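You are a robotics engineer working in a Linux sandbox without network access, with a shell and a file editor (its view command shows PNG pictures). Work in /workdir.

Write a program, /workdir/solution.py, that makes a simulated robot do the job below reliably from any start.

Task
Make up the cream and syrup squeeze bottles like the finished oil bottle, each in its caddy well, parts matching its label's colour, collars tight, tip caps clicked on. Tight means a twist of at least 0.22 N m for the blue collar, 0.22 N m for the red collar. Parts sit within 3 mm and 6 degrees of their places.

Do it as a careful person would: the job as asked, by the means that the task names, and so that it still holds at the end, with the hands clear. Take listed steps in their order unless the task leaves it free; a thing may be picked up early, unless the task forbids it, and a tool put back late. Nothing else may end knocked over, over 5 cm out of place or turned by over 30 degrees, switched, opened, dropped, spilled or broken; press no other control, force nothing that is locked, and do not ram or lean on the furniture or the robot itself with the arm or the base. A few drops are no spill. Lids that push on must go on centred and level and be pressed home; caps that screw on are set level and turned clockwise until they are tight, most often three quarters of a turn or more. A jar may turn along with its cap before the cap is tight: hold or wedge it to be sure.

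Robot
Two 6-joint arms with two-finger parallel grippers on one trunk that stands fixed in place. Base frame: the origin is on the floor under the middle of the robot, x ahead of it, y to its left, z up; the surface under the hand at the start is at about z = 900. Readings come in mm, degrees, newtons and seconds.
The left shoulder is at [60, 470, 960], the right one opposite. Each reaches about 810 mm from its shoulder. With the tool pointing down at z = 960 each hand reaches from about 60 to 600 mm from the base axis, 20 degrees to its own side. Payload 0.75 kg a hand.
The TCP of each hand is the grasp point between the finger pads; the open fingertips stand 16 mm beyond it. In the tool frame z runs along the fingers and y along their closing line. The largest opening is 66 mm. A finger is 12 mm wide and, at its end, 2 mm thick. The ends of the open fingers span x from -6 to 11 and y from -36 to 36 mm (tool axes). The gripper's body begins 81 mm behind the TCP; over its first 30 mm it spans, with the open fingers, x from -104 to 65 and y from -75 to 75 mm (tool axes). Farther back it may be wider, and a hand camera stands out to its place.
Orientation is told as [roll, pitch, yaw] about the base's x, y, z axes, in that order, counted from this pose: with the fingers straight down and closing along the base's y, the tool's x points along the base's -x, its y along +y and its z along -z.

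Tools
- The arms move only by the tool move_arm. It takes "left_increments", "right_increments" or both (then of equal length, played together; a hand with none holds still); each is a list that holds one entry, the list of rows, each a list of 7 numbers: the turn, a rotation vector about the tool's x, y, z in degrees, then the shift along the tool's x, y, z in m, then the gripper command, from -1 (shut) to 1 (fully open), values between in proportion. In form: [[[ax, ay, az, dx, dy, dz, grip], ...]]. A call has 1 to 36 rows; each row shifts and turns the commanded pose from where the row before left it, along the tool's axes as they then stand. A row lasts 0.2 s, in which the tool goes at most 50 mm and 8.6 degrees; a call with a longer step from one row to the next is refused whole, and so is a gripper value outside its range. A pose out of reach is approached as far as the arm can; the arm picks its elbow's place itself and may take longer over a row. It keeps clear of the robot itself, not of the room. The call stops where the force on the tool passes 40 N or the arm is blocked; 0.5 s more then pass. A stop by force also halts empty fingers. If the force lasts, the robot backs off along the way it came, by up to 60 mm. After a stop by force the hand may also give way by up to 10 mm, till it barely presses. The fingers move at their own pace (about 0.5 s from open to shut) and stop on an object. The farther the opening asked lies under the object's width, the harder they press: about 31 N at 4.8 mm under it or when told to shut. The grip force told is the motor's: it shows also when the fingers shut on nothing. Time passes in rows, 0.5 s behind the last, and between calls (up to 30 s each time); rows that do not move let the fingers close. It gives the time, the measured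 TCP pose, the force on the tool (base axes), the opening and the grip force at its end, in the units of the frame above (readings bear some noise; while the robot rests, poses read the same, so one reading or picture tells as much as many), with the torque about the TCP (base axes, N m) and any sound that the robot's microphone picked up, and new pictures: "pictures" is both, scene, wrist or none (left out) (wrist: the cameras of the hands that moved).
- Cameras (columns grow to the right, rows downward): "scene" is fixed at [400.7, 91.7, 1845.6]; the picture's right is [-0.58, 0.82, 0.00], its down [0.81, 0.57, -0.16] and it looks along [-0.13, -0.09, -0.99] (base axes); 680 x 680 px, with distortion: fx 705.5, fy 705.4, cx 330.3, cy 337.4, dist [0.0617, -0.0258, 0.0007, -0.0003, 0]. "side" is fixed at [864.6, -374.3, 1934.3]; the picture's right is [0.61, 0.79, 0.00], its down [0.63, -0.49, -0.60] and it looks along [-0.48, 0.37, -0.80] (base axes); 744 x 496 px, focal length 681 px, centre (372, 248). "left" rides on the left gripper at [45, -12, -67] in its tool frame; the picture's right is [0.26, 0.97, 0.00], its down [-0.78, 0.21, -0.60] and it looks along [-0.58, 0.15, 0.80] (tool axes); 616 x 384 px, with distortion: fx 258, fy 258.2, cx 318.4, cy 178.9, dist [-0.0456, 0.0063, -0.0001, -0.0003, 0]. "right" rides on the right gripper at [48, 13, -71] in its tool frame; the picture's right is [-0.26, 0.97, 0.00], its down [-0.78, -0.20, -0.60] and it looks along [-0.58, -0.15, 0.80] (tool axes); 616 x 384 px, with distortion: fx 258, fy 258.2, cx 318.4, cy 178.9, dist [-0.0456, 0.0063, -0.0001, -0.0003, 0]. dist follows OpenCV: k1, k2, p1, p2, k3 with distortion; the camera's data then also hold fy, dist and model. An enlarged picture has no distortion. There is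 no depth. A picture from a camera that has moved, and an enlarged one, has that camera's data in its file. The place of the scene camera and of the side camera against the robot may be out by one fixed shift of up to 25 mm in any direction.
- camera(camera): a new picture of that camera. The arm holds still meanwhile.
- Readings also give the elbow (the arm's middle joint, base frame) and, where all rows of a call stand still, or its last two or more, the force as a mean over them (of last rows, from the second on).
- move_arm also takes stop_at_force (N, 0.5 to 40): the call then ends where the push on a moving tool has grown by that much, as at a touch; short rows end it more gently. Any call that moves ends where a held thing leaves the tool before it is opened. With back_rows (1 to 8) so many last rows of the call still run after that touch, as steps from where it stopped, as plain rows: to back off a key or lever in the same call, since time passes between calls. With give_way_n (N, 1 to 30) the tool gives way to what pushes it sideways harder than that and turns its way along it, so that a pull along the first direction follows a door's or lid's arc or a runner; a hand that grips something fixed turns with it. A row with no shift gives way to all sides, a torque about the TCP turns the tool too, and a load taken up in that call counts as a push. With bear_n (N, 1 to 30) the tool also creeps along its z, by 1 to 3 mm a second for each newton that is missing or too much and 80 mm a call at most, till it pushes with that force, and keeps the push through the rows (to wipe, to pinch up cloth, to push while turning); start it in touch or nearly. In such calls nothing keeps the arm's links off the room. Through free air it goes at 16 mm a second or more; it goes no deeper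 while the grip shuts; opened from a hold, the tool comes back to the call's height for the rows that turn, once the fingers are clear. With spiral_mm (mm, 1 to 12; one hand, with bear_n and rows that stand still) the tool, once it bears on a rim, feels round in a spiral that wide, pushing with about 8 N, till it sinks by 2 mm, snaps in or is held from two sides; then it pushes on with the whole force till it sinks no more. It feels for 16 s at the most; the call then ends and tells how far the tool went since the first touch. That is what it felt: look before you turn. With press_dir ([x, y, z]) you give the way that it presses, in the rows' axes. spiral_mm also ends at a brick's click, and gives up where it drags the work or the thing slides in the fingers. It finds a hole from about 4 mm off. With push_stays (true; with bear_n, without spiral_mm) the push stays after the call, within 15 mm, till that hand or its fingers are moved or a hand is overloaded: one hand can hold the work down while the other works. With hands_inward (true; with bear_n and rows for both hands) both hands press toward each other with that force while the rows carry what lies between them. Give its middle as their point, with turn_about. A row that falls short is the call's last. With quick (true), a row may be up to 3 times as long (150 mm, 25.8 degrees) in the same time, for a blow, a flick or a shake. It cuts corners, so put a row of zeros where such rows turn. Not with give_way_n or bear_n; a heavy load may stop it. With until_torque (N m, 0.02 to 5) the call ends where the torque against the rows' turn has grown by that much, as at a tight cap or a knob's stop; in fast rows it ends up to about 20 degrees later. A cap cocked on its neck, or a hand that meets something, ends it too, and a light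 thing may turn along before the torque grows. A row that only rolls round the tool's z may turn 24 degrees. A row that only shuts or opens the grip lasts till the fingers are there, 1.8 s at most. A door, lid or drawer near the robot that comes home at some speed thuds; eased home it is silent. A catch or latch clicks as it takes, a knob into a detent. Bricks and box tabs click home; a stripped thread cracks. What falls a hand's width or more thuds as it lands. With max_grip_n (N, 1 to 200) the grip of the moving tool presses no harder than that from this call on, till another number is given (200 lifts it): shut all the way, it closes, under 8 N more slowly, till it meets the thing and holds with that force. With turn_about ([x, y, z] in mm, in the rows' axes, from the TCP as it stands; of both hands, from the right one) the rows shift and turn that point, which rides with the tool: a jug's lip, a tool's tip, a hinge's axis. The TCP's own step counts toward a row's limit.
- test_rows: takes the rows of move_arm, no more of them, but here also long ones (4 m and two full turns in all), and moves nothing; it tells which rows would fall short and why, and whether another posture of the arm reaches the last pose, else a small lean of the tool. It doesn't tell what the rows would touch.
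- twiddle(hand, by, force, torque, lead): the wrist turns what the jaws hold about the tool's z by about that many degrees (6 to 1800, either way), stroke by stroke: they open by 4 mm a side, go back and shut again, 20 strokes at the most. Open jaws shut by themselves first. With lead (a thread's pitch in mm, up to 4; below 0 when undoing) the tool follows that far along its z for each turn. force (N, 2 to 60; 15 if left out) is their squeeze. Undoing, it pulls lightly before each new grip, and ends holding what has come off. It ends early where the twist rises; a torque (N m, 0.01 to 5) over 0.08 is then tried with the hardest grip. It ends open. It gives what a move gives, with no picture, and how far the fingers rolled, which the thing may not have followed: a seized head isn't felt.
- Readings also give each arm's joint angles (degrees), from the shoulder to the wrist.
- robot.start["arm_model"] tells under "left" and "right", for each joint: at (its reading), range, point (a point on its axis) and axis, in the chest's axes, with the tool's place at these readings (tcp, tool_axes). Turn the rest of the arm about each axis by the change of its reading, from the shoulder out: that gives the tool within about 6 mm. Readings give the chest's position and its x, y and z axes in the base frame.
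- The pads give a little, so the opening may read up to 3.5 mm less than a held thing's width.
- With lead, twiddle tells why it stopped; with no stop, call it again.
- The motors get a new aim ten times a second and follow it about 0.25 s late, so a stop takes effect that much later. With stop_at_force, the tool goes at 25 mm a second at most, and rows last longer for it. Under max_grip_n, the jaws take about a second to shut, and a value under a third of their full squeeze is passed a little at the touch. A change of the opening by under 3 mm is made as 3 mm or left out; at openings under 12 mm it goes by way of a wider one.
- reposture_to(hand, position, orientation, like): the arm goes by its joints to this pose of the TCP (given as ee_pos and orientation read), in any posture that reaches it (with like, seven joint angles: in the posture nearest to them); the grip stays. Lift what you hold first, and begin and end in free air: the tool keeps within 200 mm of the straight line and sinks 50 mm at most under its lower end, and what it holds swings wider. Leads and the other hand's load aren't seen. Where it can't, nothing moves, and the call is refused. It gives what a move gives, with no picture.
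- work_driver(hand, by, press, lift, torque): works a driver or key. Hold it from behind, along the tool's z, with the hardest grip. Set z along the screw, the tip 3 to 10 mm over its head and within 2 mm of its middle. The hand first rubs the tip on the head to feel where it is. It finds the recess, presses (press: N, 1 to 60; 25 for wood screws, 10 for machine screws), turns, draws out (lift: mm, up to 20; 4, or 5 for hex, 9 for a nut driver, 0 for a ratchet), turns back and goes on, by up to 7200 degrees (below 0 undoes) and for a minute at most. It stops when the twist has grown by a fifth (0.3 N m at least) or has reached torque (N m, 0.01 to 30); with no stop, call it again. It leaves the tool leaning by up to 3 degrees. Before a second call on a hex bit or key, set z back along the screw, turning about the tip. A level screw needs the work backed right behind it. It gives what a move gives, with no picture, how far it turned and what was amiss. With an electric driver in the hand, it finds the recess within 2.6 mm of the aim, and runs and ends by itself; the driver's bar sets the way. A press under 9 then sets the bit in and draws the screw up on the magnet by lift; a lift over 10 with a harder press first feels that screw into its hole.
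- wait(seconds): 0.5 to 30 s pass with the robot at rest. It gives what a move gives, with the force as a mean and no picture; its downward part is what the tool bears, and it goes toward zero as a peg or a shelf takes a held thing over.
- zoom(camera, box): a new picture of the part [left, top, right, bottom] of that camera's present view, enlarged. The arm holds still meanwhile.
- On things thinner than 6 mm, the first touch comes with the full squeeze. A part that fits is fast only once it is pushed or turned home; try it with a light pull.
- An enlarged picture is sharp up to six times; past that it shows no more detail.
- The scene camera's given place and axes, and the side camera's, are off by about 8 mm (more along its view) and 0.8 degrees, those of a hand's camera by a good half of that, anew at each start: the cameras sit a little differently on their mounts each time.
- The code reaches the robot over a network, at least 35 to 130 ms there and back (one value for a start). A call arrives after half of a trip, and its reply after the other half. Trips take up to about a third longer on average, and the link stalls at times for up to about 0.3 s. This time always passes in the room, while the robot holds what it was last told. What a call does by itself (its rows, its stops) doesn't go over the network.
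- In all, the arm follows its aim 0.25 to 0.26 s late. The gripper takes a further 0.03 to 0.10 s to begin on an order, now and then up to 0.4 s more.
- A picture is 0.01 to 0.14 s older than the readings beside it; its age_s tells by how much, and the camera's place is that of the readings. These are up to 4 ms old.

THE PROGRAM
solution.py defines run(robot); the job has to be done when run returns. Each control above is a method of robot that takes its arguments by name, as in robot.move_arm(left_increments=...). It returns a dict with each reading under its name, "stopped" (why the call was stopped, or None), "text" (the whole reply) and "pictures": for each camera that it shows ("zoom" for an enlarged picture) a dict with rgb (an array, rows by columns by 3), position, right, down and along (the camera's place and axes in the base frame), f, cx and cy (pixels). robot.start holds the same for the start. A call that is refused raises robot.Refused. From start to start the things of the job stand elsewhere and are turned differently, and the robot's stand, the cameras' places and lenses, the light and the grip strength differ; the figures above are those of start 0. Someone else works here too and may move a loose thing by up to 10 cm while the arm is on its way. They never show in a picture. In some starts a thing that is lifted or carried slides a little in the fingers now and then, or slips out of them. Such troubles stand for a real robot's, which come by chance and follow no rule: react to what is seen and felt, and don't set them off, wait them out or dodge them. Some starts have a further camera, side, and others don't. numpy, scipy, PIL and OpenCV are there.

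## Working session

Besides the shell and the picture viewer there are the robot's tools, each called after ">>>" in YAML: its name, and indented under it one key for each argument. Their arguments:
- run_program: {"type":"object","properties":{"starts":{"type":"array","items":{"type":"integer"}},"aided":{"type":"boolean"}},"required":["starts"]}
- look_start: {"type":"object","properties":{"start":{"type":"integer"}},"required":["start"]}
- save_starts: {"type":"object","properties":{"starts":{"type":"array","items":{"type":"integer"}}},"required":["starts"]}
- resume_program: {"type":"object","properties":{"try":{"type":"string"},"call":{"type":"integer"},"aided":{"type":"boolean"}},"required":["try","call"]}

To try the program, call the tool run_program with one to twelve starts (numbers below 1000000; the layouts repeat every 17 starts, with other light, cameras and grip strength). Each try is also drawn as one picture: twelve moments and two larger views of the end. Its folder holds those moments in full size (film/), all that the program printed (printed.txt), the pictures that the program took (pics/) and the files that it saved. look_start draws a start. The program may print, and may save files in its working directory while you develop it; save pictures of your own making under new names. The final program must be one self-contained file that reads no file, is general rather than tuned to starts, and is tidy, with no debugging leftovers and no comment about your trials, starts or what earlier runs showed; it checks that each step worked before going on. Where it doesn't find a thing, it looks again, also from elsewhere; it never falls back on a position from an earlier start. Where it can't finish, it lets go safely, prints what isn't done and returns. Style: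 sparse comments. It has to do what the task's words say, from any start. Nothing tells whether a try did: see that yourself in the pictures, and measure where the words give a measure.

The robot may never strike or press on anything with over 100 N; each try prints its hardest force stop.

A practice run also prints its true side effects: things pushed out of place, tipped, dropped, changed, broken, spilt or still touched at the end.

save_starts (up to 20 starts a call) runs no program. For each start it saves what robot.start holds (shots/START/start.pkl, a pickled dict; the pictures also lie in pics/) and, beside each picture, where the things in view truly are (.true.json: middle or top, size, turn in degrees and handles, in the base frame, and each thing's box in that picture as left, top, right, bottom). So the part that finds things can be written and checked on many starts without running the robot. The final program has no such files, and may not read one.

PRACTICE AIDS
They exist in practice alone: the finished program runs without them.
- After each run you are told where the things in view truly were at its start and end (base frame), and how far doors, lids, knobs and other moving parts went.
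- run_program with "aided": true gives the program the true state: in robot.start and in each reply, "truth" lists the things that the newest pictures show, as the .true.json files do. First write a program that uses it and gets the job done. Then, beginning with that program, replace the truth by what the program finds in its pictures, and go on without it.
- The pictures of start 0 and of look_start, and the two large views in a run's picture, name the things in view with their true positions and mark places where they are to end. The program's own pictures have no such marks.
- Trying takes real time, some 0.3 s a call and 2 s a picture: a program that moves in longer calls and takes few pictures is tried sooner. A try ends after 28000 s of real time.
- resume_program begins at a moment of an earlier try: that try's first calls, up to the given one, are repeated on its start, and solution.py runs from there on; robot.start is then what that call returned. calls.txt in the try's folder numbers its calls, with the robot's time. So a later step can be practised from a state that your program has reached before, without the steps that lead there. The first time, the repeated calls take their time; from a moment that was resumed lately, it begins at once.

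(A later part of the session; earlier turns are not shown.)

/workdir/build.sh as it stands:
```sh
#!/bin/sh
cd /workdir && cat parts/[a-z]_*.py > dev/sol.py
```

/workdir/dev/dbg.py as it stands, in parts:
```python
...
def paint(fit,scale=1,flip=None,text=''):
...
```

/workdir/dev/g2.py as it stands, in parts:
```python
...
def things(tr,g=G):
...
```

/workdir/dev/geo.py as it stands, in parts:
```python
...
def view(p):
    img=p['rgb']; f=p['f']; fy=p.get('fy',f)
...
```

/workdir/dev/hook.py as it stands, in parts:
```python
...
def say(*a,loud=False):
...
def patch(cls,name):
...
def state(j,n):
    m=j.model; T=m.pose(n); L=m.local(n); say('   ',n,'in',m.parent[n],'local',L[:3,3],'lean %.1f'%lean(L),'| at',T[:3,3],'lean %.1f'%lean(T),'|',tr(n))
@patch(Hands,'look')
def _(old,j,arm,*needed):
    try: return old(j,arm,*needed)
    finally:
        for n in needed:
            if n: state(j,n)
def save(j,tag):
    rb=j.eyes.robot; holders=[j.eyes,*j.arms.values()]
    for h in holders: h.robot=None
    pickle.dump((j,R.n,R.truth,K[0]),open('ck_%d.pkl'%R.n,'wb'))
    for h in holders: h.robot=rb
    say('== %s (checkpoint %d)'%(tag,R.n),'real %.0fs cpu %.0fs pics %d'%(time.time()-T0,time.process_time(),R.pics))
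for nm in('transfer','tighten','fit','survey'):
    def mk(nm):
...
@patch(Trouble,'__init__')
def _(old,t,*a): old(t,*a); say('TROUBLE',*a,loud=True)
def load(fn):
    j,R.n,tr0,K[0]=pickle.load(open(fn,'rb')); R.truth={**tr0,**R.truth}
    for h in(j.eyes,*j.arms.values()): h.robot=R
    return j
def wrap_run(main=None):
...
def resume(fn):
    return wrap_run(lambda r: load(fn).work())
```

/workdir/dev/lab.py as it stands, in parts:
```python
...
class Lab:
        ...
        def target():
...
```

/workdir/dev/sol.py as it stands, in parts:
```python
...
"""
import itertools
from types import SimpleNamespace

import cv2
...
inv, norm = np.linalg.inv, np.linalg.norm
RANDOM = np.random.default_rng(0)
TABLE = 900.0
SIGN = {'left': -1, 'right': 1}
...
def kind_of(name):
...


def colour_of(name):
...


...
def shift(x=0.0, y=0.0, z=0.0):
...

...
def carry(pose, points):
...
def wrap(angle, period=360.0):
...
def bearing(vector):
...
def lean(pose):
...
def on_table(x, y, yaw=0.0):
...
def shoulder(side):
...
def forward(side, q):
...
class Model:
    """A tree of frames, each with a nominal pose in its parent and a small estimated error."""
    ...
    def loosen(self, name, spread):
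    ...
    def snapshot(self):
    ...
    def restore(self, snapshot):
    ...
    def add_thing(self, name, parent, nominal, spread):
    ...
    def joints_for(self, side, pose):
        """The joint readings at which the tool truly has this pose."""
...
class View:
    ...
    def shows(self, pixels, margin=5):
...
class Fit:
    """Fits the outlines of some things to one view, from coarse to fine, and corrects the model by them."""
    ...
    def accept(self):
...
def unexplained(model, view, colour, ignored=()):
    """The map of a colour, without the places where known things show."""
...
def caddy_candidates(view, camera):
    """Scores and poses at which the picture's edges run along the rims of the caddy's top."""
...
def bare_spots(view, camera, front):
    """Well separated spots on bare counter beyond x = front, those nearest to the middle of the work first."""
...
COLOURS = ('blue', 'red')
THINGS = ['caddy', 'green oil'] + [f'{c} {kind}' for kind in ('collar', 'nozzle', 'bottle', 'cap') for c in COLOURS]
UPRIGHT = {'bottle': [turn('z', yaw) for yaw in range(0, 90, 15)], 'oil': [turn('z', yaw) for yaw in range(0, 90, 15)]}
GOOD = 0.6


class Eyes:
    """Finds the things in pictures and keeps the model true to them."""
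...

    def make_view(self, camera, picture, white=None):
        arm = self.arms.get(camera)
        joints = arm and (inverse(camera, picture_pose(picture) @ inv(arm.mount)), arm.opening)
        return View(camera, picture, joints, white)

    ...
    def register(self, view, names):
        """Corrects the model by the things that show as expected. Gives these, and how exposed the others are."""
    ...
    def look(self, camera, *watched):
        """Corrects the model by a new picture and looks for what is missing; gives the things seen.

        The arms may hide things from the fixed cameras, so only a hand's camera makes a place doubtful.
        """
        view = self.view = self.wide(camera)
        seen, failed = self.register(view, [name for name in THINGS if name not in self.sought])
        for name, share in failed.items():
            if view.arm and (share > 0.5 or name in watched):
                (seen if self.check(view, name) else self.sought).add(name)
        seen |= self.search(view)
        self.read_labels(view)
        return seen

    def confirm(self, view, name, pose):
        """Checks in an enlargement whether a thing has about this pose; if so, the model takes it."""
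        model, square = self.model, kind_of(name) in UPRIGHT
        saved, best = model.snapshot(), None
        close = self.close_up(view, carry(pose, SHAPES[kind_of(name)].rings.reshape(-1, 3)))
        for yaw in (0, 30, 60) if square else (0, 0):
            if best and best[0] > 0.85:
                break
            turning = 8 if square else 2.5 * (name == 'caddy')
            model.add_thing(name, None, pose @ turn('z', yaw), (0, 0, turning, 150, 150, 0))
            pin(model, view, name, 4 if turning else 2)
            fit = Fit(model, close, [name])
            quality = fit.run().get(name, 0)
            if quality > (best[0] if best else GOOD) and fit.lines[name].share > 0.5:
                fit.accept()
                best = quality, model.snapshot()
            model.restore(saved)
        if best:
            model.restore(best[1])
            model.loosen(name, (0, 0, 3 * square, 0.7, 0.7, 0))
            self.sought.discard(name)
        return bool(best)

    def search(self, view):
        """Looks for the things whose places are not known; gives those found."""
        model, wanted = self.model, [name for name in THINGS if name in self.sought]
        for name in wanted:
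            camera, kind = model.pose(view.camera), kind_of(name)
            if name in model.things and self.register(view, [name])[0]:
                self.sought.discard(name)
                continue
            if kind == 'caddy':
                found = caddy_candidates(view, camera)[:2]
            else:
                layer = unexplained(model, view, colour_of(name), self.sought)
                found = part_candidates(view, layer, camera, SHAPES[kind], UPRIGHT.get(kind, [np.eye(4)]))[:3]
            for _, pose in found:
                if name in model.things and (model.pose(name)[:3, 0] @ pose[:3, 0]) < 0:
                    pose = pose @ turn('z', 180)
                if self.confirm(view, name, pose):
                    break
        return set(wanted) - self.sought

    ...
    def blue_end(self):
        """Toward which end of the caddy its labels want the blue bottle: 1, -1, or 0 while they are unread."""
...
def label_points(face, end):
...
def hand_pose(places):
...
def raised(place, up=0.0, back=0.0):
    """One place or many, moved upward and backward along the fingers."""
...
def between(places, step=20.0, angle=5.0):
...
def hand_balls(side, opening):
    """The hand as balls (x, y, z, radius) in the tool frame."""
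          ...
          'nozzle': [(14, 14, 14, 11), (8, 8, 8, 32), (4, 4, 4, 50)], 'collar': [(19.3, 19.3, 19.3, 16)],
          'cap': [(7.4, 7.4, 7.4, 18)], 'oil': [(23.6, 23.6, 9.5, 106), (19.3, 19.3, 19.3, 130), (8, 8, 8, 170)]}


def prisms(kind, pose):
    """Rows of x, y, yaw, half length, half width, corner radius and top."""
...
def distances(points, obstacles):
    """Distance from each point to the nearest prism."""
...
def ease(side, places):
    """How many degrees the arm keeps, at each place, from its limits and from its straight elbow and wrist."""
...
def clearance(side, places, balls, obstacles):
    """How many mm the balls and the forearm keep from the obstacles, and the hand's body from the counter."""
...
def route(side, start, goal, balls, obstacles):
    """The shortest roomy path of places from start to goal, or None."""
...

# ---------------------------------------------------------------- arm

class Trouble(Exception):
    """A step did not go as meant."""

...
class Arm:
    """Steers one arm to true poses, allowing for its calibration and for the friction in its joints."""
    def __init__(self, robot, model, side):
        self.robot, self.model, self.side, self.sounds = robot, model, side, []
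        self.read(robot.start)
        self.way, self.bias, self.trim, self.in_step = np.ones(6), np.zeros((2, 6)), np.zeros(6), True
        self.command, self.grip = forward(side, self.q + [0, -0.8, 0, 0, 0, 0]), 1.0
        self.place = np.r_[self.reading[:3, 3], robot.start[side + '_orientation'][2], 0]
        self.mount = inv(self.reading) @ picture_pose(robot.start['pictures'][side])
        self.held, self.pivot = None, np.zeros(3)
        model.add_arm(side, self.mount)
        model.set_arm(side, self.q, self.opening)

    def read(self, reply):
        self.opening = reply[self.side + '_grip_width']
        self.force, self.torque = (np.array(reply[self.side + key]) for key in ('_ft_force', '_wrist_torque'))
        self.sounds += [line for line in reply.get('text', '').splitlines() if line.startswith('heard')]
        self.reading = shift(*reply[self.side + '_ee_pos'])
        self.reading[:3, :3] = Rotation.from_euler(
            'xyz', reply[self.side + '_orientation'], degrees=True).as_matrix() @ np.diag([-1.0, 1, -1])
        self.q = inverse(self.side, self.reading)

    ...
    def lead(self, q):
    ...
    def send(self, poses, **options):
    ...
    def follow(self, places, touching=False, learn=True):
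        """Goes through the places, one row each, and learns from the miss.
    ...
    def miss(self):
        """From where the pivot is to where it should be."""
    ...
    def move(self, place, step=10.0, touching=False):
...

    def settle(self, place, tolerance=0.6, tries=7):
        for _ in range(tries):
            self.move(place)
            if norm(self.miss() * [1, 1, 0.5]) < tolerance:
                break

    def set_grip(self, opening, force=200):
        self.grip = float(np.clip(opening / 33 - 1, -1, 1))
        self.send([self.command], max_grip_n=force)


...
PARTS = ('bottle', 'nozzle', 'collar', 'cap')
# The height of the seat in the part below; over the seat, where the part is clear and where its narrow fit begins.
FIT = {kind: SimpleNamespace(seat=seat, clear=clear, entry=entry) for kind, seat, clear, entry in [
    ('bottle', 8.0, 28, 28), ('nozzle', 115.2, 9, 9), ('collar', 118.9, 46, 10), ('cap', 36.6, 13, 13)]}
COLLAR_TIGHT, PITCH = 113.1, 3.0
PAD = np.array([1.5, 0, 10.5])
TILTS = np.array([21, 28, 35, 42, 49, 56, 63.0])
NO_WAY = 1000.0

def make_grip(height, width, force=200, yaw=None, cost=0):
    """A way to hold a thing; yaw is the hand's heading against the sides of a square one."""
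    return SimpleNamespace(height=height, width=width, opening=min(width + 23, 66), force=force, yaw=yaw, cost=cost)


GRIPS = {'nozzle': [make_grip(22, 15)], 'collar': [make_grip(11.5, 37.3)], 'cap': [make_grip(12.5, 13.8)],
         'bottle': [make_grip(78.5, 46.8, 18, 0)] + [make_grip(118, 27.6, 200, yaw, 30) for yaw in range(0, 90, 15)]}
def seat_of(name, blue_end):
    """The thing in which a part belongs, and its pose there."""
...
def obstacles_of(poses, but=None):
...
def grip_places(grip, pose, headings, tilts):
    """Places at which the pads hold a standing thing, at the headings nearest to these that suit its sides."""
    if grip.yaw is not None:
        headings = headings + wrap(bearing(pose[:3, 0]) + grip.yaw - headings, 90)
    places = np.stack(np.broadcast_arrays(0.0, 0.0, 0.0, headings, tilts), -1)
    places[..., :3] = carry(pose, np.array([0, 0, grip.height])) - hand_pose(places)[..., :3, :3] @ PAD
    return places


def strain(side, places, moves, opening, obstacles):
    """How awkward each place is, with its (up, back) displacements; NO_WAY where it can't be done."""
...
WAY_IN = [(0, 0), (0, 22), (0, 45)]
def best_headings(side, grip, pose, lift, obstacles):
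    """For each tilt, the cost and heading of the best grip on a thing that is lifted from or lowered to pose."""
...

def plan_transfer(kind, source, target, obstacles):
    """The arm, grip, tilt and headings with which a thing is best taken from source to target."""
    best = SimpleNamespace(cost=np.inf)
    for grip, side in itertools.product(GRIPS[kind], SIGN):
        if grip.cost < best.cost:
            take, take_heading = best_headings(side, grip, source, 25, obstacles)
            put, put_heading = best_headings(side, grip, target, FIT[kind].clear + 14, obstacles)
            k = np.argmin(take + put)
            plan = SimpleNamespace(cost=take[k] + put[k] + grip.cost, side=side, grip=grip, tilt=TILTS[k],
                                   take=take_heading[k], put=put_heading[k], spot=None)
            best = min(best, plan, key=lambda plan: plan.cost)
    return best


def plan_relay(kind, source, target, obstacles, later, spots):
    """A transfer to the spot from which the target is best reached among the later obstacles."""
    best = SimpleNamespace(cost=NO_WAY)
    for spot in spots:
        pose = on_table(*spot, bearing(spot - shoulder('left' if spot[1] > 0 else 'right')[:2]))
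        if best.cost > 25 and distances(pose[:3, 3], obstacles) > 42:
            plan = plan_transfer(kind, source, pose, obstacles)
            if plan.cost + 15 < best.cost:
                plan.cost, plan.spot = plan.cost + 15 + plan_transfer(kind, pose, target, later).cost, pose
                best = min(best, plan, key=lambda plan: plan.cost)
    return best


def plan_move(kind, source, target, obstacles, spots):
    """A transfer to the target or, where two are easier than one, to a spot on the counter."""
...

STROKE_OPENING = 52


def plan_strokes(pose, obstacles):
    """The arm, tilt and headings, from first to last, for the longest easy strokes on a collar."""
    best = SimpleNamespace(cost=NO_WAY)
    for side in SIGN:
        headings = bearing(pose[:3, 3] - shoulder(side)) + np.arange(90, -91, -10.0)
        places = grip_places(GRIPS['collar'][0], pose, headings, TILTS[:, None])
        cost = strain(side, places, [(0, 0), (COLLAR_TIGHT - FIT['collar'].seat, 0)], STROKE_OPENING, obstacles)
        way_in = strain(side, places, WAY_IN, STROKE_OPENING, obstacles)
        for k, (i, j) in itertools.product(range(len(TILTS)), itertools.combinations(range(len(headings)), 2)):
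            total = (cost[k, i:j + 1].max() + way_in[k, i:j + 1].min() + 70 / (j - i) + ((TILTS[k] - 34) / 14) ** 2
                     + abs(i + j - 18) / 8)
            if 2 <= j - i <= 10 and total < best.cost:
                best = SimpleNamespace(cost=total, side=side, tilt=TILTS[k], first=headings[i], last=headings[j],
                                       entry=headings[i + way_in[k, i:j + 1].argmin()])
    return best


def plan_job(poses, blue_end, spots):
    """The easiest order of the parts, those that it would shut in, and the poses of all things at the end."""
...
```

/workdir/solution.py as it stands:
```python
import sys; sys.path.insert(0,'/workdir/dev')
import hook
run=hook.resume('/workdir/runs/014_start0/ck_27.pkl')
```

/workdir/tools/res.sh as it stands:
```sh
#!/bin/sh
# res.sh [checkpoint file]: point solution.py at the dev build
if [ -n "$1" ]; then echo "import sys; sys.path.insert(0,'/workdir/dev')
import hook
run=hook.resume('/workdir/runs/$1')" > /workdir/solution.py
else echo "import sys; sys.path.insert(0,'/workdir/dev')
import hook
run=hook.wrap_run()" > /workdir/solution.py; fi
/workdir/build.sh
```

```bash
cd /workdir && mkdir -p bak/v1 && cp parts/* dev/hook.py bak/v1/ && python3 - <<'EOF'
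import re
def sub(fn,a,b,n=1):
    s=open(fn).read(); assert s.count(a)>=1,(fn,a); open(fn,'w').write(s.replace(a,b,n))
# vision: drop the debug line
s=open('parts/c_vision.py').read(); s=re.sub(r"            line\.parts = .*\n","",s); open('parts/c_vision.py','w').write(s)

# eyes
sub('parts/d_eyes.py',"if view.arm and (share > 0.5 or name in watched):","if view.arm and share > (0.2 if name in watched else 0.5):")
sub('parts/d_eyes.py','''    def search(self, view):
        """Looks for the things whose places are not known; gives those found."""
        model, wanted = self.model, [name for name in THINGS if name in self.sought]
        for name in wanted:
            camera, kind = model.pose(view.camera), kind_of(name)
            if name in model.things and self.register(view, [name])[0]:
                self.sought.discard(name)
                continue
            if kind == 'caddy':
                found = caddy_candidates(view, camera)[:2]
            else:
                layer = unexplained(model, view, colour_of(name), self.sought)
''','''    def retrace(self, view, name):
        """Checks whether a thing shows close to where it was; if so, the model takes its new pose."""
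        model, saved = self.model, self.model.snapshot()
        spin = 6 * (kind_of(name) in ('bottle', 'oil', 'caddy'))
        model.loosen(name, (0, 0, spin, 6, 6, 0) if model.parent[name] is None else (8, 8, spin, 4, 4, 4))
        fit = Fit(model, view, [name])
        if fit.run().get(name, 0) > GOOD and fit.lines[name].share > 0.2:
            fit.accept()
            self.sought.discard(name)
        else:
            model.restore(saved)
        return name not in self.sought

    def search(self, view):
        """Looks for the things whose places are not known; gives those found."""
        model, wanted = self.model, [name for name in THINGS if name in self.sought]
        for name in wanted:
            camera, kind = model.pose(view.camera), kind_of(name)
            if view.arm and name in model.things and self.retrace(view, name) or name in self.held():
                continue
            if kind == 'caddy':
                found = caddy_candidates(view, camera)[:2]
            else:
                loose = [other for other in self.sought if model.parent.get(other) is None]
                layer = unexplained(model, view, colour_of(name), loose)
''')
sub('parts/d_eyes.py','''    def make_view(''','''    def held(self):
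        return [arm.held for arm in self.arms.values()]

    def make_view(''')

# motion
sub('parts/e_motion.py','''

# ---------------------------------------------------------------- arm
''','''

def vantage(side, mount, point, facing, obstacles):
    """The merit and place, of many random free ones, from which a hand's camera best shows a surface at a point."""
    places = RANDOM.uniform((150, -550, 1080, -150, -10), (620, 550, 1250, 150, 60), (40000, 5))
    cameras = hand_pose(places) @ mount
    sight = cameras[:, :3, 3] - point
    x, y, z = np.einsum('nji,nj->in', cameras[:, :3, :3], -sight)
    merit = sight @ facing / norm(sight, axis=1) ** 2 * (abs(x) < 0.9 * z) * (abs(y) < 0.55 * z)
    for k in np.argsort(-merit * (ease(side, places) > 8))[:100]:
        line = point + sight[k] * np.linspace(0.25, 1, 20)[:, None]
        room = clearance(side, places[k:k + 1], hand_balls(side, 66), obstacles + [CLUTTER])
        if merit[k] > 0 and ease(side, places[k]) > 8 and room > 20 and distances(line, obstacles).min() > 3:
            return merit[k], places[k]
    return 0, None


# ---------------------------------------------------------------- arm
''')
sub('parts/e_motion.py','''(8, 8, 8, 170)]}
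''','''(8, 8, 8, 170)]}
# Whatever stands on the counter unseen is taken to fit into this prism.
CLUTTER = (550, 0, 0, 300, 700, 1, 1055)
''')
sub('parts/e_motion.py',"self.robot, self.model, self.side, self.sounds = robot, model, side, []","self.robot, self.model, self.side, self.snapped = robot, model, side, False")
sub('parts/e_motion.py',"""        self.sounds += [line for line in reply.get('text', '').splitlines() if line.startswith('heard')]
""","""        self.snapped |= bool(re.search('heard.*(snap|click)', reply.get('text', '')))
""")
sub('parts/a_geometry.py',"import itertools\n","import itertools\nimport re\n")
sub('parts/e_motion.py','''    def settle(self, place, tolerance=0.6, tries=7):
        for _ in range(tries):
            self.move(place)
            if norm(self.miss() * [1, 1, 0.5]) < tolerance:
                break
''','''    def settle(self, place, tries):
        for _ in range(tries):
            self.move(place)
            if norm(self.miss() * [1, 1, 0.45]) < 1.1:
                break

    def bear_down(self, angle):
        """Presses on what the tool touches by leading the shoulder by so many degrees; the other joints hold."""
        q = self.model.joints_for(self.side, hand_pose(self.place))
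        self.way[[1, 2, 4]] = 1
        self.trim += np.clip(0.7 * (q - self.q), -1, 1)
        self.trim[1] = angle
        self.send([forward(self.side, q + self.lead(q))] * 2)
''')

# planning
sub('parts/f_plan.py',"COLLAR_TIGHT, PITCH = 113.1, 3.0\nPAD = np.array([1.5, 0, 10.5])\n","COLLAR_TIGHT, PITCH = 112.9, 3.0\nPAD = np.array([1.5, 0, 10.5])\n")
sub('parts/f_plan.py','''def make_grip(height, width, force=200, yaw=None, cost=0):
    """A way to hold a thing; yaw is the hand's heading against the sides of a square one."""
    return SimpleNamespace(height=height, width=width, opening=min(width + 23, 66), force=force, yaw=yaw, cost=cost)
''','''def make_grip(height, width, force=200, yaw=None, cost=0, gap=23, pad=PAD):
    """A way to hold a thing; yaw is the hand's heading against the sides of a square one."""
    return SimpleNamespace(height=height, width=width, opening=min(width + gap, 66), force=force, yaw=yaw, cost=cost,
                           pad=pad)
''')
sub('parts/f_plan.py','''for yaw in range(0, 90, 15)]}
''','''for yaw in range(0, 90, 15)]}
STROKE = make_grip(11.5, 37.3, gap=15)
PRESS = make_grip(17.8, 0, gap=0, pad=np.array([7.5, 0, 16]))
''')
sub('parts/f_plan.py',"[..., :3, :3] @ PAD","[..., :3, :3] @ grip.pad")
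sub('parts/f_plan.py','''def plan_transfer(kind, source, target, obstacles):
    """The arm, grip, tilt and headings with which a thing is best taken from source to target."""
    best = SimpleNamespace(cost=np.inf)
    for grip, side in itertools.product(GRIPS[kind], SIGN):''','''def plan_transfer(kind, source, target, obstacles, grips=None):
    """The arm, grip, tilt and headings with which a thing is best taken from source to target."""
    best = SimpleNamespace(cost=np.inf)
    for grip, side in itertools.product(grips or GRIPS[kind], SIGN):''')
sub('parts/f_plan.py','''def plan_relay(kind, source, target, obstacles, later, spots):
    """A transfer to the spot from which the target is best reached among the later obstacles."""
    best = SimpleNamespace(cost=NO_WAY)
    for spot in spots:
        pose = on_table(*spot, bearing(spot - shoulder('left' if spot[1] > 0 else 'right')[:2]))
        if best.cost > 25 and distances(pose[:3, 3], obstacles) > 42:
''','''def free_poses(spots, obstacles):
    """Poses at the spots that are still free, each squarely facing the nearer arm."""
    poses = [on_table(*spot, bearing(spot - shoulder('left' if spot[1] > 0 else 'right')[:2])) for spot in spots]
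    return [pose for pose in poses if distances(pose[:3, 3], obstacles) > 42]


def plan_relay(kind, source, target, obstacles, later, spots):
    """A transfer to the spot from which the target is best reached among the later obstacles."""
    best = SimpleNamespace(cost=NO_WAY)
    for pose in free_poses(spots, obstacles):
        if best.cost > 25:
''')
sub('parts/f_plan.py','''STROKE_OPENING = 52


''','')
sub('parts/f_plan.py',"grip_places(GRIPS['collar'][0], pose","grip_places(STROKE, pose")
sub('parts/f_plan.py',"STROKE_OPENING","STROKE.opening",9)
EOF
cat > parts/g_job.py <<'EOF'


# ---------------------------------------------------------------- hands

PARK = (230, 450, 1160, 0, 10)
STATIONS = [(210, 270, 1160, -20, 30), (260, 90, 1135, 5, 30), (420, 340, 1160, -80, 25)]


def mirrored(side, place):
    """A place of the left hand, for either hand."""
    return np.array(place, float) * [1, -SIGN[side], 1, -SIGN[side], 1]


def in_seat(offset, height):
    return norm(offset[:2, 3]) < 3 and offset[2, 3] < height and lean(offset) < 6


class Hands:
    """Moves the arms, one at a time, among the things that the eyes keep track of."""

    def __init__(self, robot):
        self.model = Model()
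        self.arms = {side: Arm(robot, self.model, side) for side in SIGN}
        self.eyes = Eyes(robot, self.model, self.arms)

    def poses(self):
        model, held = self.model, self.eyes.held()
        return {name: model.pose(name) for name in THINGS if name in model.things and name not in held}

    def obstacles(self, but=None):
        return obstacles_of(self.poses(), but)

    def balls(self, arm):
        balls = hand_balls(arm.side, arm.opening)
        if arm.held:
            points = carry(self.model.local(arm.held), self.model.things[arm.held][0].rings[:, ::4].reshape(-1, 3))
            balls = np.r_[balls, np.pad(points, ((0, 0), (0, 1)))]
        return balls

    def roomy(self, arm, place, room=12):
        return ease(arm.side, place) > 2 and clearance(arm.side, place[None], self.balls(arm), self.obstacles()) > room

    def travel(self, arm, goal):
        corners = route(arm.side, arm.place, goal, self.balls(arm), self.obstacles())
        if corners is None:
            raise Trouble('there is no free way for the arm')
        arm.follow(between(corners, 18 if arm.held else 25)[1:])

    def park(self, *but):
        for side, arm in self.arms.items():
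            if side not in but and norm(arm.place - mirrored(side, PARK)) > 1:
                self.travel(arm, mirrored(side, PARK))

    def use(self, side):
        self.park(side)
        return self.arms[side]

    def look_from(self, side, place, *watched):
        self.travel(self.use(side), place)
        return self.eyes.look(side, *watched)

    def look_at(self, point, facing, *watched):
        """Looks at a surface with whichever hand's camera can show it best; gives the things seen."""
        merit, place, side = max(((*vantage(side, arm.mount, point, facing, self.obstacles()), side)
                                  for side, arm in self.arms.items()), key=lambda choice: choice[0])
        return self.look_from(side, place, *watched) if merit else set()

    def look(self, arm, *watched, needed=None):
        """Looks with the arm's camera and makes sure that nothing is missing and that the needed thing shows."""
        seen = self.eyes.look(arm.side, *watched, needed)
        self.eyes.search_from_afar()
        if self.eyes.sought or needed and needed not in seen:
            raise Trouble(f'the {min(self.eyes.sought or [needed])} does not show where it should')

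    def reach(self, arm, name, grip, place):
        """Brings the fingers to a thing, looking on the way; place() tells where they belong."""
        planned, arm.pivot = place(), grip.pad

        def check():
            if (norm(place() - planned) > 12
                    or strain(arm.side, place(), WAY_IN, grip.opening, self.obstacles(name)) >= NO_WAY):
                raise Trouble(f'the way to the {name} has changed')

        if clearance(arm.side, arm.place[None], hand_balls(arm.side, grip.opening), self.obstacles()) > 8:
            arm.set_grip(grip.opening)
        for back in (120, 85):
            if self.roomy(arm, raised(place(), back=back)) and norm(place() - arm.place) > 60:
                self.travel(arm, raised(place(), back=back))
                self.look(arm, name)
                break
        for _ in range(3):
            check()
            self.travel(arm, raised(place(), back=45))
            arm.set_grip(grip.opening)
            self.model.loosen(name, (0, 0, 0, 0.5, 0.5, 0))
            self.look(arm, needed=name)
            if norm(raised(place(), back=45) - arm.place) < 8:
                break
        check()
        for back in (20, 8):
            arm.move(raised(place(), back=back))
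        arm.settle(place(), 3)

    def take(self, arm, name, plan):
        model, grip = self.model, plan.grip
        self.reach(arm, name, grip, lambda: grip_places(grip, model.pose(name), plan.take, plan.tilt))
        arm.set_grip(0, grip.force)
        if abs(arm.opening - grip.width) > 2.5:
            self.eyes.sought.add(name)
            raise Trouble(f'the fingers did not close on the {name}')
        local = inv(arm.pose()) @ model.pose(name)
        local[1, 3] -= carry(local, np.array([0, 0, grip.height]))[1]
        model.add_thing(name, arm.side + ' tool', local, (2, 2, 2 * (grip.yaw is not None), 1.5, 1.5, 1.5))
        arm.held, arm.hold, arm.snapped = name, grip, False
        arm.move(raised(arm.place, 25), 6)
        self.look(arm, needed=name)

    def aim(self, arm, pose, heading):
        """The place near this heading at which the held thing stands upright at pose."""
        local = self.model.local(arm.held)
        place = np.array([0, 0, 0, heading, np.degrees(np.arctan2(-local[0, 2], -local[2, 2]))])
        if kind_of(arm.held) == 'bottle':
            place[3] += wrap(bearing(pose[:3, 0]) - bearing((hand_pose(place) @ local)[:3, 0]), 90)
        place[:3] = pose[:3, 3] - (hand_pose(place) @ local)[:3, 3]
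        return place

    def allow_slide(self, arm, slide):
        """The held thing may have slid by about so many mm or degrees."""
        self.model.loosen(arm.held, slide * np.array([1, 1, kind_of(arm.held) == 'bottle', 0.7, 0.7, 0.7]))
        arm.pivot = self.model.local(arm.held)[:3, 3]

    def watch_held(self, arm, slide, *watched):
        self.allow_slide(arm, slide)
        self.look(arm, *watched, needed=arm.held)

    def lower(self, arm, heading, parent, seat):
        """Carries the held part to its seat and lowers it in."""
        model, name = self.model, arm.held
        fit = FIT[kind_of(name)]

        def over(height):
            return self.aim(arm, model.pose(parent) @ seat @ shift(z=height), heading)

        def offset():
            return inv(model.pose(parent) @ seat) @ model.pose(name)

        for back in (110, 80, 50):
            place = raised(over(fit.clear + 20), back=back)
            place[2] = over(fit.clear + 20)[2]
            if self.roomy(arm, place, 10):
                self.travel(arm, place)
                self.watch_held(arm, 2, parent)
                break
        for _ in range(3):
            places = np.array([over(0), over(fit.clear + 15)])
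            room = clearance(arm.side, places, hand_balls(arm.side, arm.hold.opening), self.obstacles())
            if ease(arm.side, places).min() < -2 or room.min() < -2:
                break
            self.travel(arm, places[1])
            self.watch_held(arm, 1, parent)
            for height in sorted({fit.clear + 9, fit.entry + 9}, reverse=True):
                arm.move(over(height), 6)
            self.watch_held(arm, 0.3)
            for height in (5, 2, -6):
                arm.move(over(fit.entry + height), 4, touching=height < 0)
            if offset()[2, 3] < fit.entry - 1.5:
                for height in np.linspace(fit.entry - 6, -2, 2 + fit.entry // 12)[1:]:
                    arm.move(over(height), 4, touching=True)
                self.watch_held(arm, 1.5)
                if in_seat(offset(), fit.drop):
                    return
            arm.move(raised(arm.place, over(fit.clear + 15)[2] - arm.place[2]), 6)
        raise Trouble(f'the {name} does not go into its seat')

    def release(self, arm, grip):
        arm.set_grip(grip.opening)
        arm.held, arm.pivot = None, PAD
        arm.move(raised(arm.place, 2, 10))
        arm.move(raised(arm.place, 3, 35))

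    def insert(self, arm, heading, parent, seat):
        model, name, bottle = self.model, arm.held, kind_of(arm.held) == 'bottle'
        self.lower(arm, heading, parent, seat)
        model.loosen(parent, (0, 0, 0.5, 0.5, 0.5, 0) if bottle else (0.7, 0.7, 0.7, 0.3, 0.3, 0))
        model.add_thing(name, parent, seat, (1.5, 1.5, 1.5 * bottle, 0.8, 0.8, 1.5))
        self.release(arm, arm.hold)
        self.look(arm, needed=name)

    def set_down(self, arm, heading, spot):
        """Stands the held thing on the counter."""
        model, name = self.model, arm.held
        self.travel(arm, self.aim(arm, spot @ shift(z=30), heading))
        self.allow_slide(arm, 2)
        self.eyes.look(arm.side, name)
        if distances(spot[:3, 3], self.obstacles()) < 30:
            raise Trouble(f'the spot for the {name} is no longer free')
        for height in (14, 6, -3):
            arm.move(self.aim(arm, spot @ shift(z=height), heading), 4, touching=height < 0)
        pose = model.pose(name)
        model.add_thing(name, None, on_table(*pose[:2, 3], bearing(pose[:3, 0])),
                        (0, 0, 3 * (kind_of(name) == 'bottle'), 2, 2, 0))
        self.release(arm, arm.hold)
        self.look(arm, needed=name)

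    def tighten(self, name):
        """Screws a collar down in strokes until the twist, over that of an empty stroke, has risen well."""
        model, plan = self.model, plan_strokes(self.model.pose(name), self.obstacles(name))
        if plan.cost >= NO_WAY:
            raise Trouble(f'there is no room to turn the {name}')
        arm = self.use(plan.side)

        def place(heading):
            return grip_places(STROKE, model.pose(name), heading, plan.tilt)

        def swing(heading, sink=0.0, learn=False):
            angles = np.linspace(arm.place[3], heading, int(abs(heading - arm.place[3]) / 7.5) + 2)[1:]
            arm.follow([raised(place(angle), -sink) for angle in angles], learn=learn)
            return arm.torque[2]

        def wind(heading):
            swing(heading, learn=True)
            model.loosen(model.parent[name], (0.5, 0.5, 0.5, 0.3, 0.3, 0))
            model.loosen(name, (0.5, 0.5, 0, 0.2, 0.2, 0.3))
            self.look(arm, needed=name)
            arm.settle(place(heading), 2)

        def stroke():
            arm.set_grip(0)
            twists, tight = [0], False
            while arm.place[3] > plan.last + 1 and not tight:
                near = model.local(name)[2, 3] < COLLAR_TIGHT + 0.6 or twists[-1] > 0.15
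                step = min(5 if near else 25, arm.place[3] - plan.last)
                model.nominal[name] = model.nominal[name] @ shift(z=-PITCH * step / 360)
                twists.append(swing(arm.place[3] - step, 1) - np.interp(-arm.place[3], -marks, idle))
                tight = twists[-1] > 0.4 or min(twists[-5:]) > 0.17
            if tight:
                swing(arm.place[3] + 5)
                model.loosen('caddy', (0, 0, 1, 0.7, 0.7, 0))
            arm.set_grip(STROKE.opening)
            return tight

        self.reach(arm, name, STROKE, lambda: place(plan.entry))
        wind(plan.first)
        marks = np.linspace(plan.first - 8, plan.last, 7)
        idle = [swing(heading) for heading in marks]
        for _ in range(int(1500 / (plan.first - plan.last))):
            wind(plan.first)
            tight = stroke()
            if tight:
                break
        wind(plan.entry)
        self.release(arm, STROKE)
        if not tight or model.local(name)[2, 3] > COLLAR_TIGHT + 1.5:
            raise Trouble(f'the {name} does not screw down')

    def click(self, name):
        """Presses a seated cap with the shut fingertips until it snaps on."""
        model, above = self.model, self.model.pose(name) @ shift(z=9)
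        plan = plan_transfer('cap', above, above, self.obstacles(name), [PRESS])
        if plan.cost >= NO_WAY:
            raise Trouble(f'there is no room to press the {name}')
        arm = self.use(plan.side)

        def place(height):
            return raised(grip_places(PRESS, model.pose(name), plan.take, plan.tilt), height)

        self.reach(arm, name, PRESS, lambda: place(9))
        for height in (5, 2, -1):
            arm.move(place(height), touching=height < 0)
        arm.snapped = False
        for angle in np.arange(1, 7.1, 0.6):
            arm.bear_down(angle)
            if arm.snapped or arm.force[2] > 30 or norm(arm.miss()) > 4.5:
                break
        firm = norm(arm.miss()) <= 4.5
        arm.move(place(10), 5)
        self.release(arm, PRESS)
        model.loosen(name, (1, 1, 0, 0.3, 0.3, 1))
        self.look(arm, needed=name)
        if not (arm.snapped or firm and model.local(name)[2, 3] < FIT['cap'].seat + 0.7):
            raise Trouble(f'the {name} did not click')
EOF
cat > parts/h_job.py <<'EOF'


# ---------------------------------------------------------------- the job

class Job(Hands):
    def __init__(self, robot):
        super().__init__(robot)
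        self.robot, self.spots, self.order, self.done, self.lost = robot, [], [], set(), set()

    def survey(self):
        """Finds the things, calibrates the arms on them and reads which well is whose."""
        eyes, model = self.eyes, self.model
        self.park()
        eyes.look('scene')
        overhead = eyes.view
        eyes.search_from_afar()
        for side, station in itertools.product(SIGN, STATIONS):
            self.look_from(side, mirrored(side, station))
            eyes.register(eyes.view, [f'{side} finger {sign}' for sign in (-1, 1)])
        self.find()
        if 'caddy' in self.lost:
            raise Trouble('the caddy is not to be seen')
        eyes.register(overhead, self.poses())
        front = min(pose[0, 3] for pose in self.poses().values()) + 10
        self.spots = bare_spots(overhead, model.pose('scene'), front)
        for end in (-1, 1) * 4:
            if not eyes.blue_end():
                face = min((-1, 1), key=lambda face: eyes.labels.get((face, end), (RANDOM.uniform(0, 0.1),))[0])
                caddy = model.pose('caddy')
                self.look_at(carry(caddy, label_points(face, end).mean(0)), face * caddy[:3, 1])
        if not eyes.blue_end():
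            raise Trouble('the labels of the wells are not to be seen')

    def find(self):
        """Looks for the missing things from afar, at their last places and all over the counter."""
        eyes, model = self.eyes, self.model
        eyes.sought |= self.lost
        if eyes.sought:
            self.park()
            eyes.search_from_afar()
        for k in range(12):
            if eyes.sought:
                name = RANDOM.choice(sorted(eyes.sought))
                point = RANDOM.uniform((280, -380, TABLE), (560, 380, TABLE))
                if name in model.things and k % 3 < 2:
                    point = carry(model.pose(name), model.things[name][0].middle) + RANDOM.normal(0, 5 * k, 3)
                self.look_at(point, np.r_[RANDOM.normal(0, 0.6, 2), 1])
        self.lost, eyes.sought = eyes.sought, set()

    def seat(self, name):
        return seat_of(name, self.eyes.blue_end())

    def seated(self, name):
        parent, seat = self.seat(name)
        return self.model.parent[name] == parent and in_seat(inv(seat) @ self.model.local(name), 3)

    def note_drop(self, arm):
        """Expects a thing that has left the fingers in its seat, if it was over that, or else on the counter."""
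        model, name, arm.held = self.model, arm.held, None
        (parent, seat), pose = self.seat(name), model.pose(name)
        if norm((model.pose(parent) @ seat - pose)[:2, 3]) > 8:
            parent, seat = None, on_table(*pose[:2, 3], bearing(pose[:3, 0]))
        model.add_thing(name, parent, seat, (0, 0, 0, 1, 1, 0))
        self.eyes.sought.add(name)

    def put_away(self, arm):
        """Draws the held thing clear and stands it on a free spot of the counter."""
        for _ in range(4):
            if not self.roomy(arm, arm.place, 8) and ease(arm.side, raised(arm.place, 15)) > 0:
                arm.move(raised(arm.place, 15), 5)
        self.eyes.search_from_afar()
        k, choices = np.argmin(abs(TILTS - arm.place[4])), []
        for pose in free_poses(self.spots, self.obstacles()):
            costs, headings = best_headings(arm.side, arm.hold, pose, 30, self.obstacles())
            choices.append((costs[k] + norm(pose[:3, 3] - arm.place[:3]) / 30 + RANDOM.uniform(0, 4), headings[k], pose))
        if not choices or min(choices)[0] >= NO_WAY:
            raise Trouble(f'there is no spot for the {arm.held}')
        self.set_down(arm, *min(choices)[1:])

    def free_hands(self):
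        for arm in self.arms.values():
            if arm.held:
                arm.set_grip(0, arm.hold.force)
                if arm.opening < 4:
                    self.note_drop(arm)
                else:
                    self.put_away(arm)
            if arm.grip == -1:
                arm.set_grip(arm.opening + 16)

    def attempt(self, step, *arguments, tries=5):
        """Does a step, and anew after each trouble once the hands are free; tells whether it was done."""
        for _ in range(tries):
            try:
                self.free_hands()
                step(*arguments)
                return True
            except (Trouble, self.robot.Refused) as trouble:
                print(f'Trouble: {trouble}.')
        return False

    def transfer(self, name, plan):
        """Takes a part to its seat or to the plan's spot."""
        if plan.cost >= NO_WAY:
            raise Trouble(f'no hand can move the {name}')
        arm = self.use(plan.side)
        self.take(arm, name, plan)
        if plan.spot is None:
            self.insert(arm, plan.put, *self.seat(name))
        else:
            self.set_down(arm, plan.put, plan.spot)

    def move_aside(self, name, later):
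        """Moves a part to where it can be reached once the things stand as in later."""
        self.find()
        self.transfer(name, plan_relay(kind_of(name), self.model.pose(name), later[name], self.obstacles(name),
                                       obstacles_of(later, name), self.spots))

    def fit(self, name):
        model, kind, (parent, seat) = self.model, kind_of(name), self.seat(name)
        if self.eyes.sought or self.lost & {name, parent}:
            self.find()
        for missing in self.lost & {name, parent}:
            raise Trouble(f'the {missing} is not to be seen')
        for _ in range(3):
            if not self.seated(name):
                self.transfer(name, plan_move(kind, model.pose(name), model.pose(parent) @ seat, self.obstacles(name),
                                              self.spots))
        if not self.seated(name):
            raise Trouble(f'the {name} does not sit right')
        if kind == 'collar':
            self.tighten(name)
        elif kind == 'cap' and not any(arm.snapped for arm in self.arms.values()):
            self.click(name)
        self.done.add(name)

    def prepare(self):
        self.order = [f'{colour} {kind}' for colour in COLOURS for kind in PARTS]
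        if self.lost.isdisjoint(self.order):
            self.order, blocked, later = plan_job(self.poses(), self.eyes.blue_end(), self.spots)
            for name in blocked:
                self.attempt(self.move_aside, name, later, tries=3)

    def assemble(self):
        for name in self.order * 2:
            colour, kind = name.split()
            if name not in self.done and all(f'{colour} {below}' in self.done for below in PARTS[:PARTS.index(kind)]):
                self.attempt(self.fit, name)

    def inspect(self):
        """Looks once more at the bottles and strikes off the parts that are not in their places."""
        self.look_at(self.model.pose('caddy')[:3, 3] + [0, 0, 110], np.array([-1.0, 0, 0.5]))
        self.done = {name for name in self.done - self.eyes.sought if self.seated(name)}

    def work(self):
        if self.attempt(self.survey, tries=2):
            self.prepare()
            self.assemble()
            self.attempt(self.inspect, tries=2)
        self.attempt(self.park)
        undone = [name for name in THINGS if kind_of(name) in PARTS and name not in self.done]
        print('Not done: ' + ', '.join(undone) + '.' if undone else 'Both bottles are made up.')


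def run(robot):
    Job(robot).work()
EOF
python3 - <<'EOF'
def sub(fn,a,b,n=1):
    s=open(fn).read(); assert s.count(a)>=1,(fn,a); open(fn,'w').write(s.replace(a,b,n))
sub('/workdir/parts/f_plan.py','''# The height of the seat in the part below; over the seat, where the part is clear and where its narrow fit begins.
FIT = {kind: SimpleNamespace(seat=seat, clear=clear, entry=entry) for kind, seat, clear, entry in [
    ('bottle', 8.0, 28, 28), ('nozzle', 115.2, 9, 9), ('collar', 118.9, 46, 10), ('cap', 36.6, 13, 13)]}''',
'''# The height of the seat in the part below and, over that, where the part is clear, enters its fit and may be let go.
FIT = {kind: SimpleNamespace(seat=seat, clear=clear, entry=entry, drop=drop) for kind, seat, clear, entry, drop in [
    ('bottle', 8.0, 28, 28, 7), ('nozzle', 115.2, 9, 9, 3.5), ('collar', 118.9, 46, 10, 3), ('cap', 36.6, 13, 13, 5)]}''')
sub('/workdir/parts/d_eyes.py','''    def confirm(''','''    def search_from_afar(self):
        for camera in self.fixed:
            if self.sought.difference(self.held()):
                self.look(camera)

    def confirm(''')
sub('/workdir/parts/e_motion.py',"self.held, self.pivot = None, np.zeros(3)","self.held, self.hold, self.pivot = None, None, np.zeros(3)")
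sub('/workdir/parts/e_motion.py','''        self.grip = float(np.clip(opening / 33 - 1, -1, 1))
        self.send([self.command], max_grip_n=force)''','''        last, self.grip = self.grip, float(np.clip(opening / 33 - 1, -1, 1))
        if self.grip != last or abs(self.opening - opening) > 3:
            self.send([self.command], max_grip_n=force)''')
EOF
./build.sh && python3 -c "
import sys; sys.path.insert(0,'dev'); import sol" && awk 'length>120{print FILENAME": "FNR}' parts/*.py; wc -l dev/sol.py
```

```text
parts/h_job.py: 75
1665 dev/sol.py
```

```bash
cd /workdir && python3 - <<'EOF'
def sub(fn,a,b,n=1):
    s=open(fn).read(); assert s.count(a)>=1,(fn,a); open(fn,'w').write(s.replace(a,b,n))
sub('parts/g_job.py',"arm.held, arm.hold, arm.snapped = name, grip, False","arm.held, arm.hold = name, grip")
sub('parts/g_job.py',"        arm.snapped = False\n","")
sub('parts/h_job.py','''        for _ in range(3):
            if not self.seated(name):''','''        for arm in self.arms.values():
            arm.snapped = False
        for _ in range(3):
            if not self.seated(name):''')
sub('parts/h_job.py','''            choices.append((costs[k] + norm(pose[:3, 3] - arm.place[:3]) / 30 + RANDOM.uniform(0, 4), headings[k], pose))
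''','''            detour = norm(pose[:3, 3] - arm.place[:3]) / 30 + RANDOM.uniform(0, 4)
            choices.append((costs[k] + detour, headings[k], pose))
''')
sub('parts/h_job.py','''    def find(self):
        """Looks for the missing things from afar, at their last places and all over the counter."""
        eyes, model = self.eyes, self.model
        eyes.sought |= self.lost
''','''    def find(self, *needed):
        """Looks for the missing things from afar, at their last places and all over the counter."""
        eyes, model = self.eyes, self.model
        eyes.sought |= self.lost.intersection(needed)
        self.lost -= eyes.sought
''')
sub('parts/h_job.py','''        self.lost, eyes.sought = eyes.sought, set()
''','''        self.lost, eyes.sought = self.lost | eyes.sought, set()
        for name in self.lost.intersection(needed):
            raise Trouble(f'the {name} is not to be seen')
''')
sub('parts/h_job.py','''        self.find()
        if 'caddy' in self.lost:
            raise Trouble('the caddy is not to be seen')
''','''        self.find('caddy')
''')
sub('parts/h_job.py','''        self.find()
        self.transfer(''','''        self.find(name)
        self.transfer(''')
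sub('parts/h_job.py','''        if self.eyes.sought or self.lost & {name, parent}:
            self.find()
        for missing in self.lost & {name, parent}:
            raise Trouble(f'the {missing} is not to be seen')
''','''        self.find(name, parent)
''')
sub('dev/hook.py','''@patch(Hands,'look')
def _(old,j,arm,*needed):
    try: return old(j,arm,*needed)
    finally:
        for n in needed:
            if n: state(j,n)''','''@patch(Hands,'look')
def _(old,j,arm,*watched,needed=None):
    try: return old(j,arm,*watched,needed=needed)
    finally:
        for n in (needed,*watched):
            if n: state(j,n)
@patch(Arm,'bear_down')
def _(old,a,angle):
    old(a,angle); say('    bear %.1f'%angle,'miss',a.miss(),'F',a.force,a.snapped)
@patch(Eyes,'retrace')
def _(old,e,view,name):
    ok=old(e,view,name); K[0]+=1; f=LAST[0]; say('  pic%d retrace'%K[0],view.camera,name,ok,'%.2f'%f.q.get(name,0)); cv2.imwrite('dbg/%03d.jpg'%K[0],paint(f,text='%d'%K[0])); return ok''')
sub('dev/hook.py',"holders=[j.eyes,*j.arms.values()]","holders=[j,j.eyes,*j.arms.values()]")
sub('dev/hook.py',"for nm in('transfer','tighten','fit','survey'):","for nm in('transfer','tighten','click','survey','prepare','inspect'):")
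sub('dev/hook.py',"    for h in(j.eyes,*j.arms.values()): h.robot=R\n","""    for h in(j,j.eyes,*j.arms.values()): h.robot=R
    for a in j.arms.values(): vars(a).setdefault('snapped',False); vars(a).setdefault('hold',None)
    vars(j).setdefault('lost',set())
""")
sub('dev/hook.py',"    return wrap_run(lambda r: load(fn).work())","""    def main(r):
        j=load(fn)
        if not j.order: j.prepare()
        j.assemble(); j.attempt(j.inspect,tries=2); j.attempt(j.park); print('done',sorted(j.done))
    return wrap_run(main)""")
sub('dev/hook.py',"say('TROUBLE',*a,loud=True)","say('TROUBLE',*a)")
EOF
tools/res.sh 015_start0/ck_377.pkl; cat solution.py
```

```text
import sys; sys.path.insert(0,'/workdir/dev')
import hook
run=hook.resume('/workdir/runs/015_start0/ck_377.pkl')
```

>>> resume_program:
  try: "015_start0"
  call: 377
  aided: true

```text
start 0: the program ran to its end; ended at 893 s after 282 calls; force stops 0; side effects: none; picture: runs/016_start0/film.png
truly, at the start (base frame, mm): stone caddy middle [427.0, 89.0, 918.0], turned -88.0 degrees; cream squeeze bottle middle [511.0, 235.0, 962.0], turned -95.0 degrees; blue nozzle middle [326.0, 41.0, 925.0], turned -17.0 degrees; syrup squeeze bottle middle [525.0, 105.0, 962.0], turned 109.0 degrees; red nozzle middle [312.0, -114.0, 925.0], turned 118.0 degrees; blue collar middle [383.0, 305.0, 908.0], turned -10.0 degrees; blue tip cap middle [427.0, -110.0, 909.0], turned 159.0 degrees; red collar middle [330.0, -53.0, 908.0], turned -76.0 degrees; red tip cap middle [319.0, 187.0, 909.0], turned -82.0 degrees; finished oil bottle middle [465.0, 342.0, 985.0], turned -96.0 degrees; top baking cabinet drawer middle [477.0, -170.0, 779.0], slid to 0.0 (shut 0.0, open 475.0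); mug middle [660.0, 140.0, 947.0], turned 110.0 degrees
truly, at the end (base frame, mm): stone caddy middle [426.0, 89.0, 918.0], turned -89.0 degrees; cream squeeze bottle middle [425.0, 138.0, 970.0], turned -178.0 degrees; blue nozzle middle [425.0, 138.0, 1048.0], turned 2.0 degrees; syrup squeeze bottle middle [428.0, 41.0, 970.0], turned 91.0 degrees; red nozzle middle [428.0, 41.0, 1048.0], turned 129.0 degrees; blue collar middle [425.0, 138.0, 1029.0], turned -72.0 degrees; blue tip cap middle [425.0, 138.0, 1069.0], turned 149.0 degrees; red collar middle [428.0, 41.0, 1029.0], turned -80.0 degrees; red tip cap middle [428.0, 41.0, 1069.0], turned -84.0 degrees; finished oil bottle middle [465.0, 342.0, 985.0], turned -96.0 degrees; steel vanilla cup middle [615.0, 482.0, 953.0], turned -90.0 degrees
truly, parts that move: top baking cabinet drawer slides from 0 (shut) to 475 (open) mm: 0 at the start, 0 to 0 on the way, 0 at the end; toaster oven door turns from 0 (shut) to 88 (open) degrees: -0 at the start, -0 to -0 on the way, -0 at the end; dial turns from 0 (shut) to 355 (open) degrees: 0 at the start, 0 to 0 on the way, 0 at the end; second baking cabinet drawer slides from 0 (shut) to 475 (open) mm: 0 at the start, 0 to 0 on the way, 0 at the end
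done ['blue bottle', 'blue cap', 'blue collar', 'blue nozzle', 'red bottle', 'red cap', 'red collar', 'red nozzle']
[659 893s] end real 688s cpu 67s pics 58
```

```bash
cd /workdir; grep -E '==|!!|FAILED|TROUBLE|CRASH|bear|retrace' runs/016_start0/log.txt | cut -c1-220
```

```text
[377 502s] == transfer red cap {'cost': 0.7, 'side': 'left', 'grip': 12.5, 'tilt': 28.0, 'take': -47.3, 'put': -49.0, 'spot': None} (checkpoint 377) real 1s cpu 2s pics 0
[389 518s]   pic68 left ccad:0.94/0.2 bbot:0.82/0.6 rcap:0.98/0.1 S2 FAILED {'blue collar': 0.12}
[405 538s] == click red cap (checkpoint 405) real 59s cpu 11s pics 8
[415 550s] !! stopped=None | left joints allow a turn about the tool's z of: [170.0, -170.0] heard: snap
[415 550s]     bear 1.0 miss [-0.96  1.11 -0.95] F [ 1.4 -2.3 13.2] True
[420 555s] == transfer blue bottle {'cost': 2.6, 'side': 'left', 'grip': 78.5, 'tilt': 28.0, 'take': -5.3, 'put': -87.8, 'spot': None} (checkpoint 420) real 78s cpu 13s pics 10
[448 594s] == transfer blue nozzle {'cost': 8.3, 'side': 'left', 'grip': 22, 'tilt': 28.0, 'take': -58.0, 'put': -42.1, 'spot': None} (checkpoint 448) real 149s cpu 22s pics 18
[474 630s] == transfer blue collar {'cost': 0.4, 'side': 'left', 'grip': 11.5, 'tilt': 35.0, 'take': -2.6, 'put': -42.1, 'spot': None} (checkpoint 474) real 212s cpu 31s pics 26
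[501 668s] == tighten blue collar (checkpoint 501) real 291s cpu 39s pics 34
[613 827s] == transfer blue cap {'cost': 1.8, 'side': 'left', 'grip': 12.5, 'tilt': 42.0, 'take': -33.4, 'put': -41.9, 'spot': None} (checkpoint 613) real 580s cpu 53s pics 46
[636 860s]   pic118 left rcol:0.95/0.3 rnoz:1.00/0.3 rbot:0.95/0.4 bcap:0.86/0.4 rcap:0.82/0.4 S2 FAILED {'blue collar': 0.77, 'blue bottle': 0.06, 'blue nozzle': 0.18}
[637 860s]   pic119 left  S0 FAILED {'blue collar': 0.79}
[637 860s]   pic120 retrace left blue collar True 0.96
[641 867s] == click blue cap (checkpoint 641) real 650s cpu 62s pics 55
[651 879s] !! stopped=None | left joints allow a turn about the tool's z of: [170.0, -170.0] heard: snap
[651 879s]     bear 1.0 miss [-0.17  0.62 -0.44] F [ 2.5 -3.8 17.9] True
[656 884s] == inspect  (checkpoint 656) real 676s cpu 65s pics 57
```

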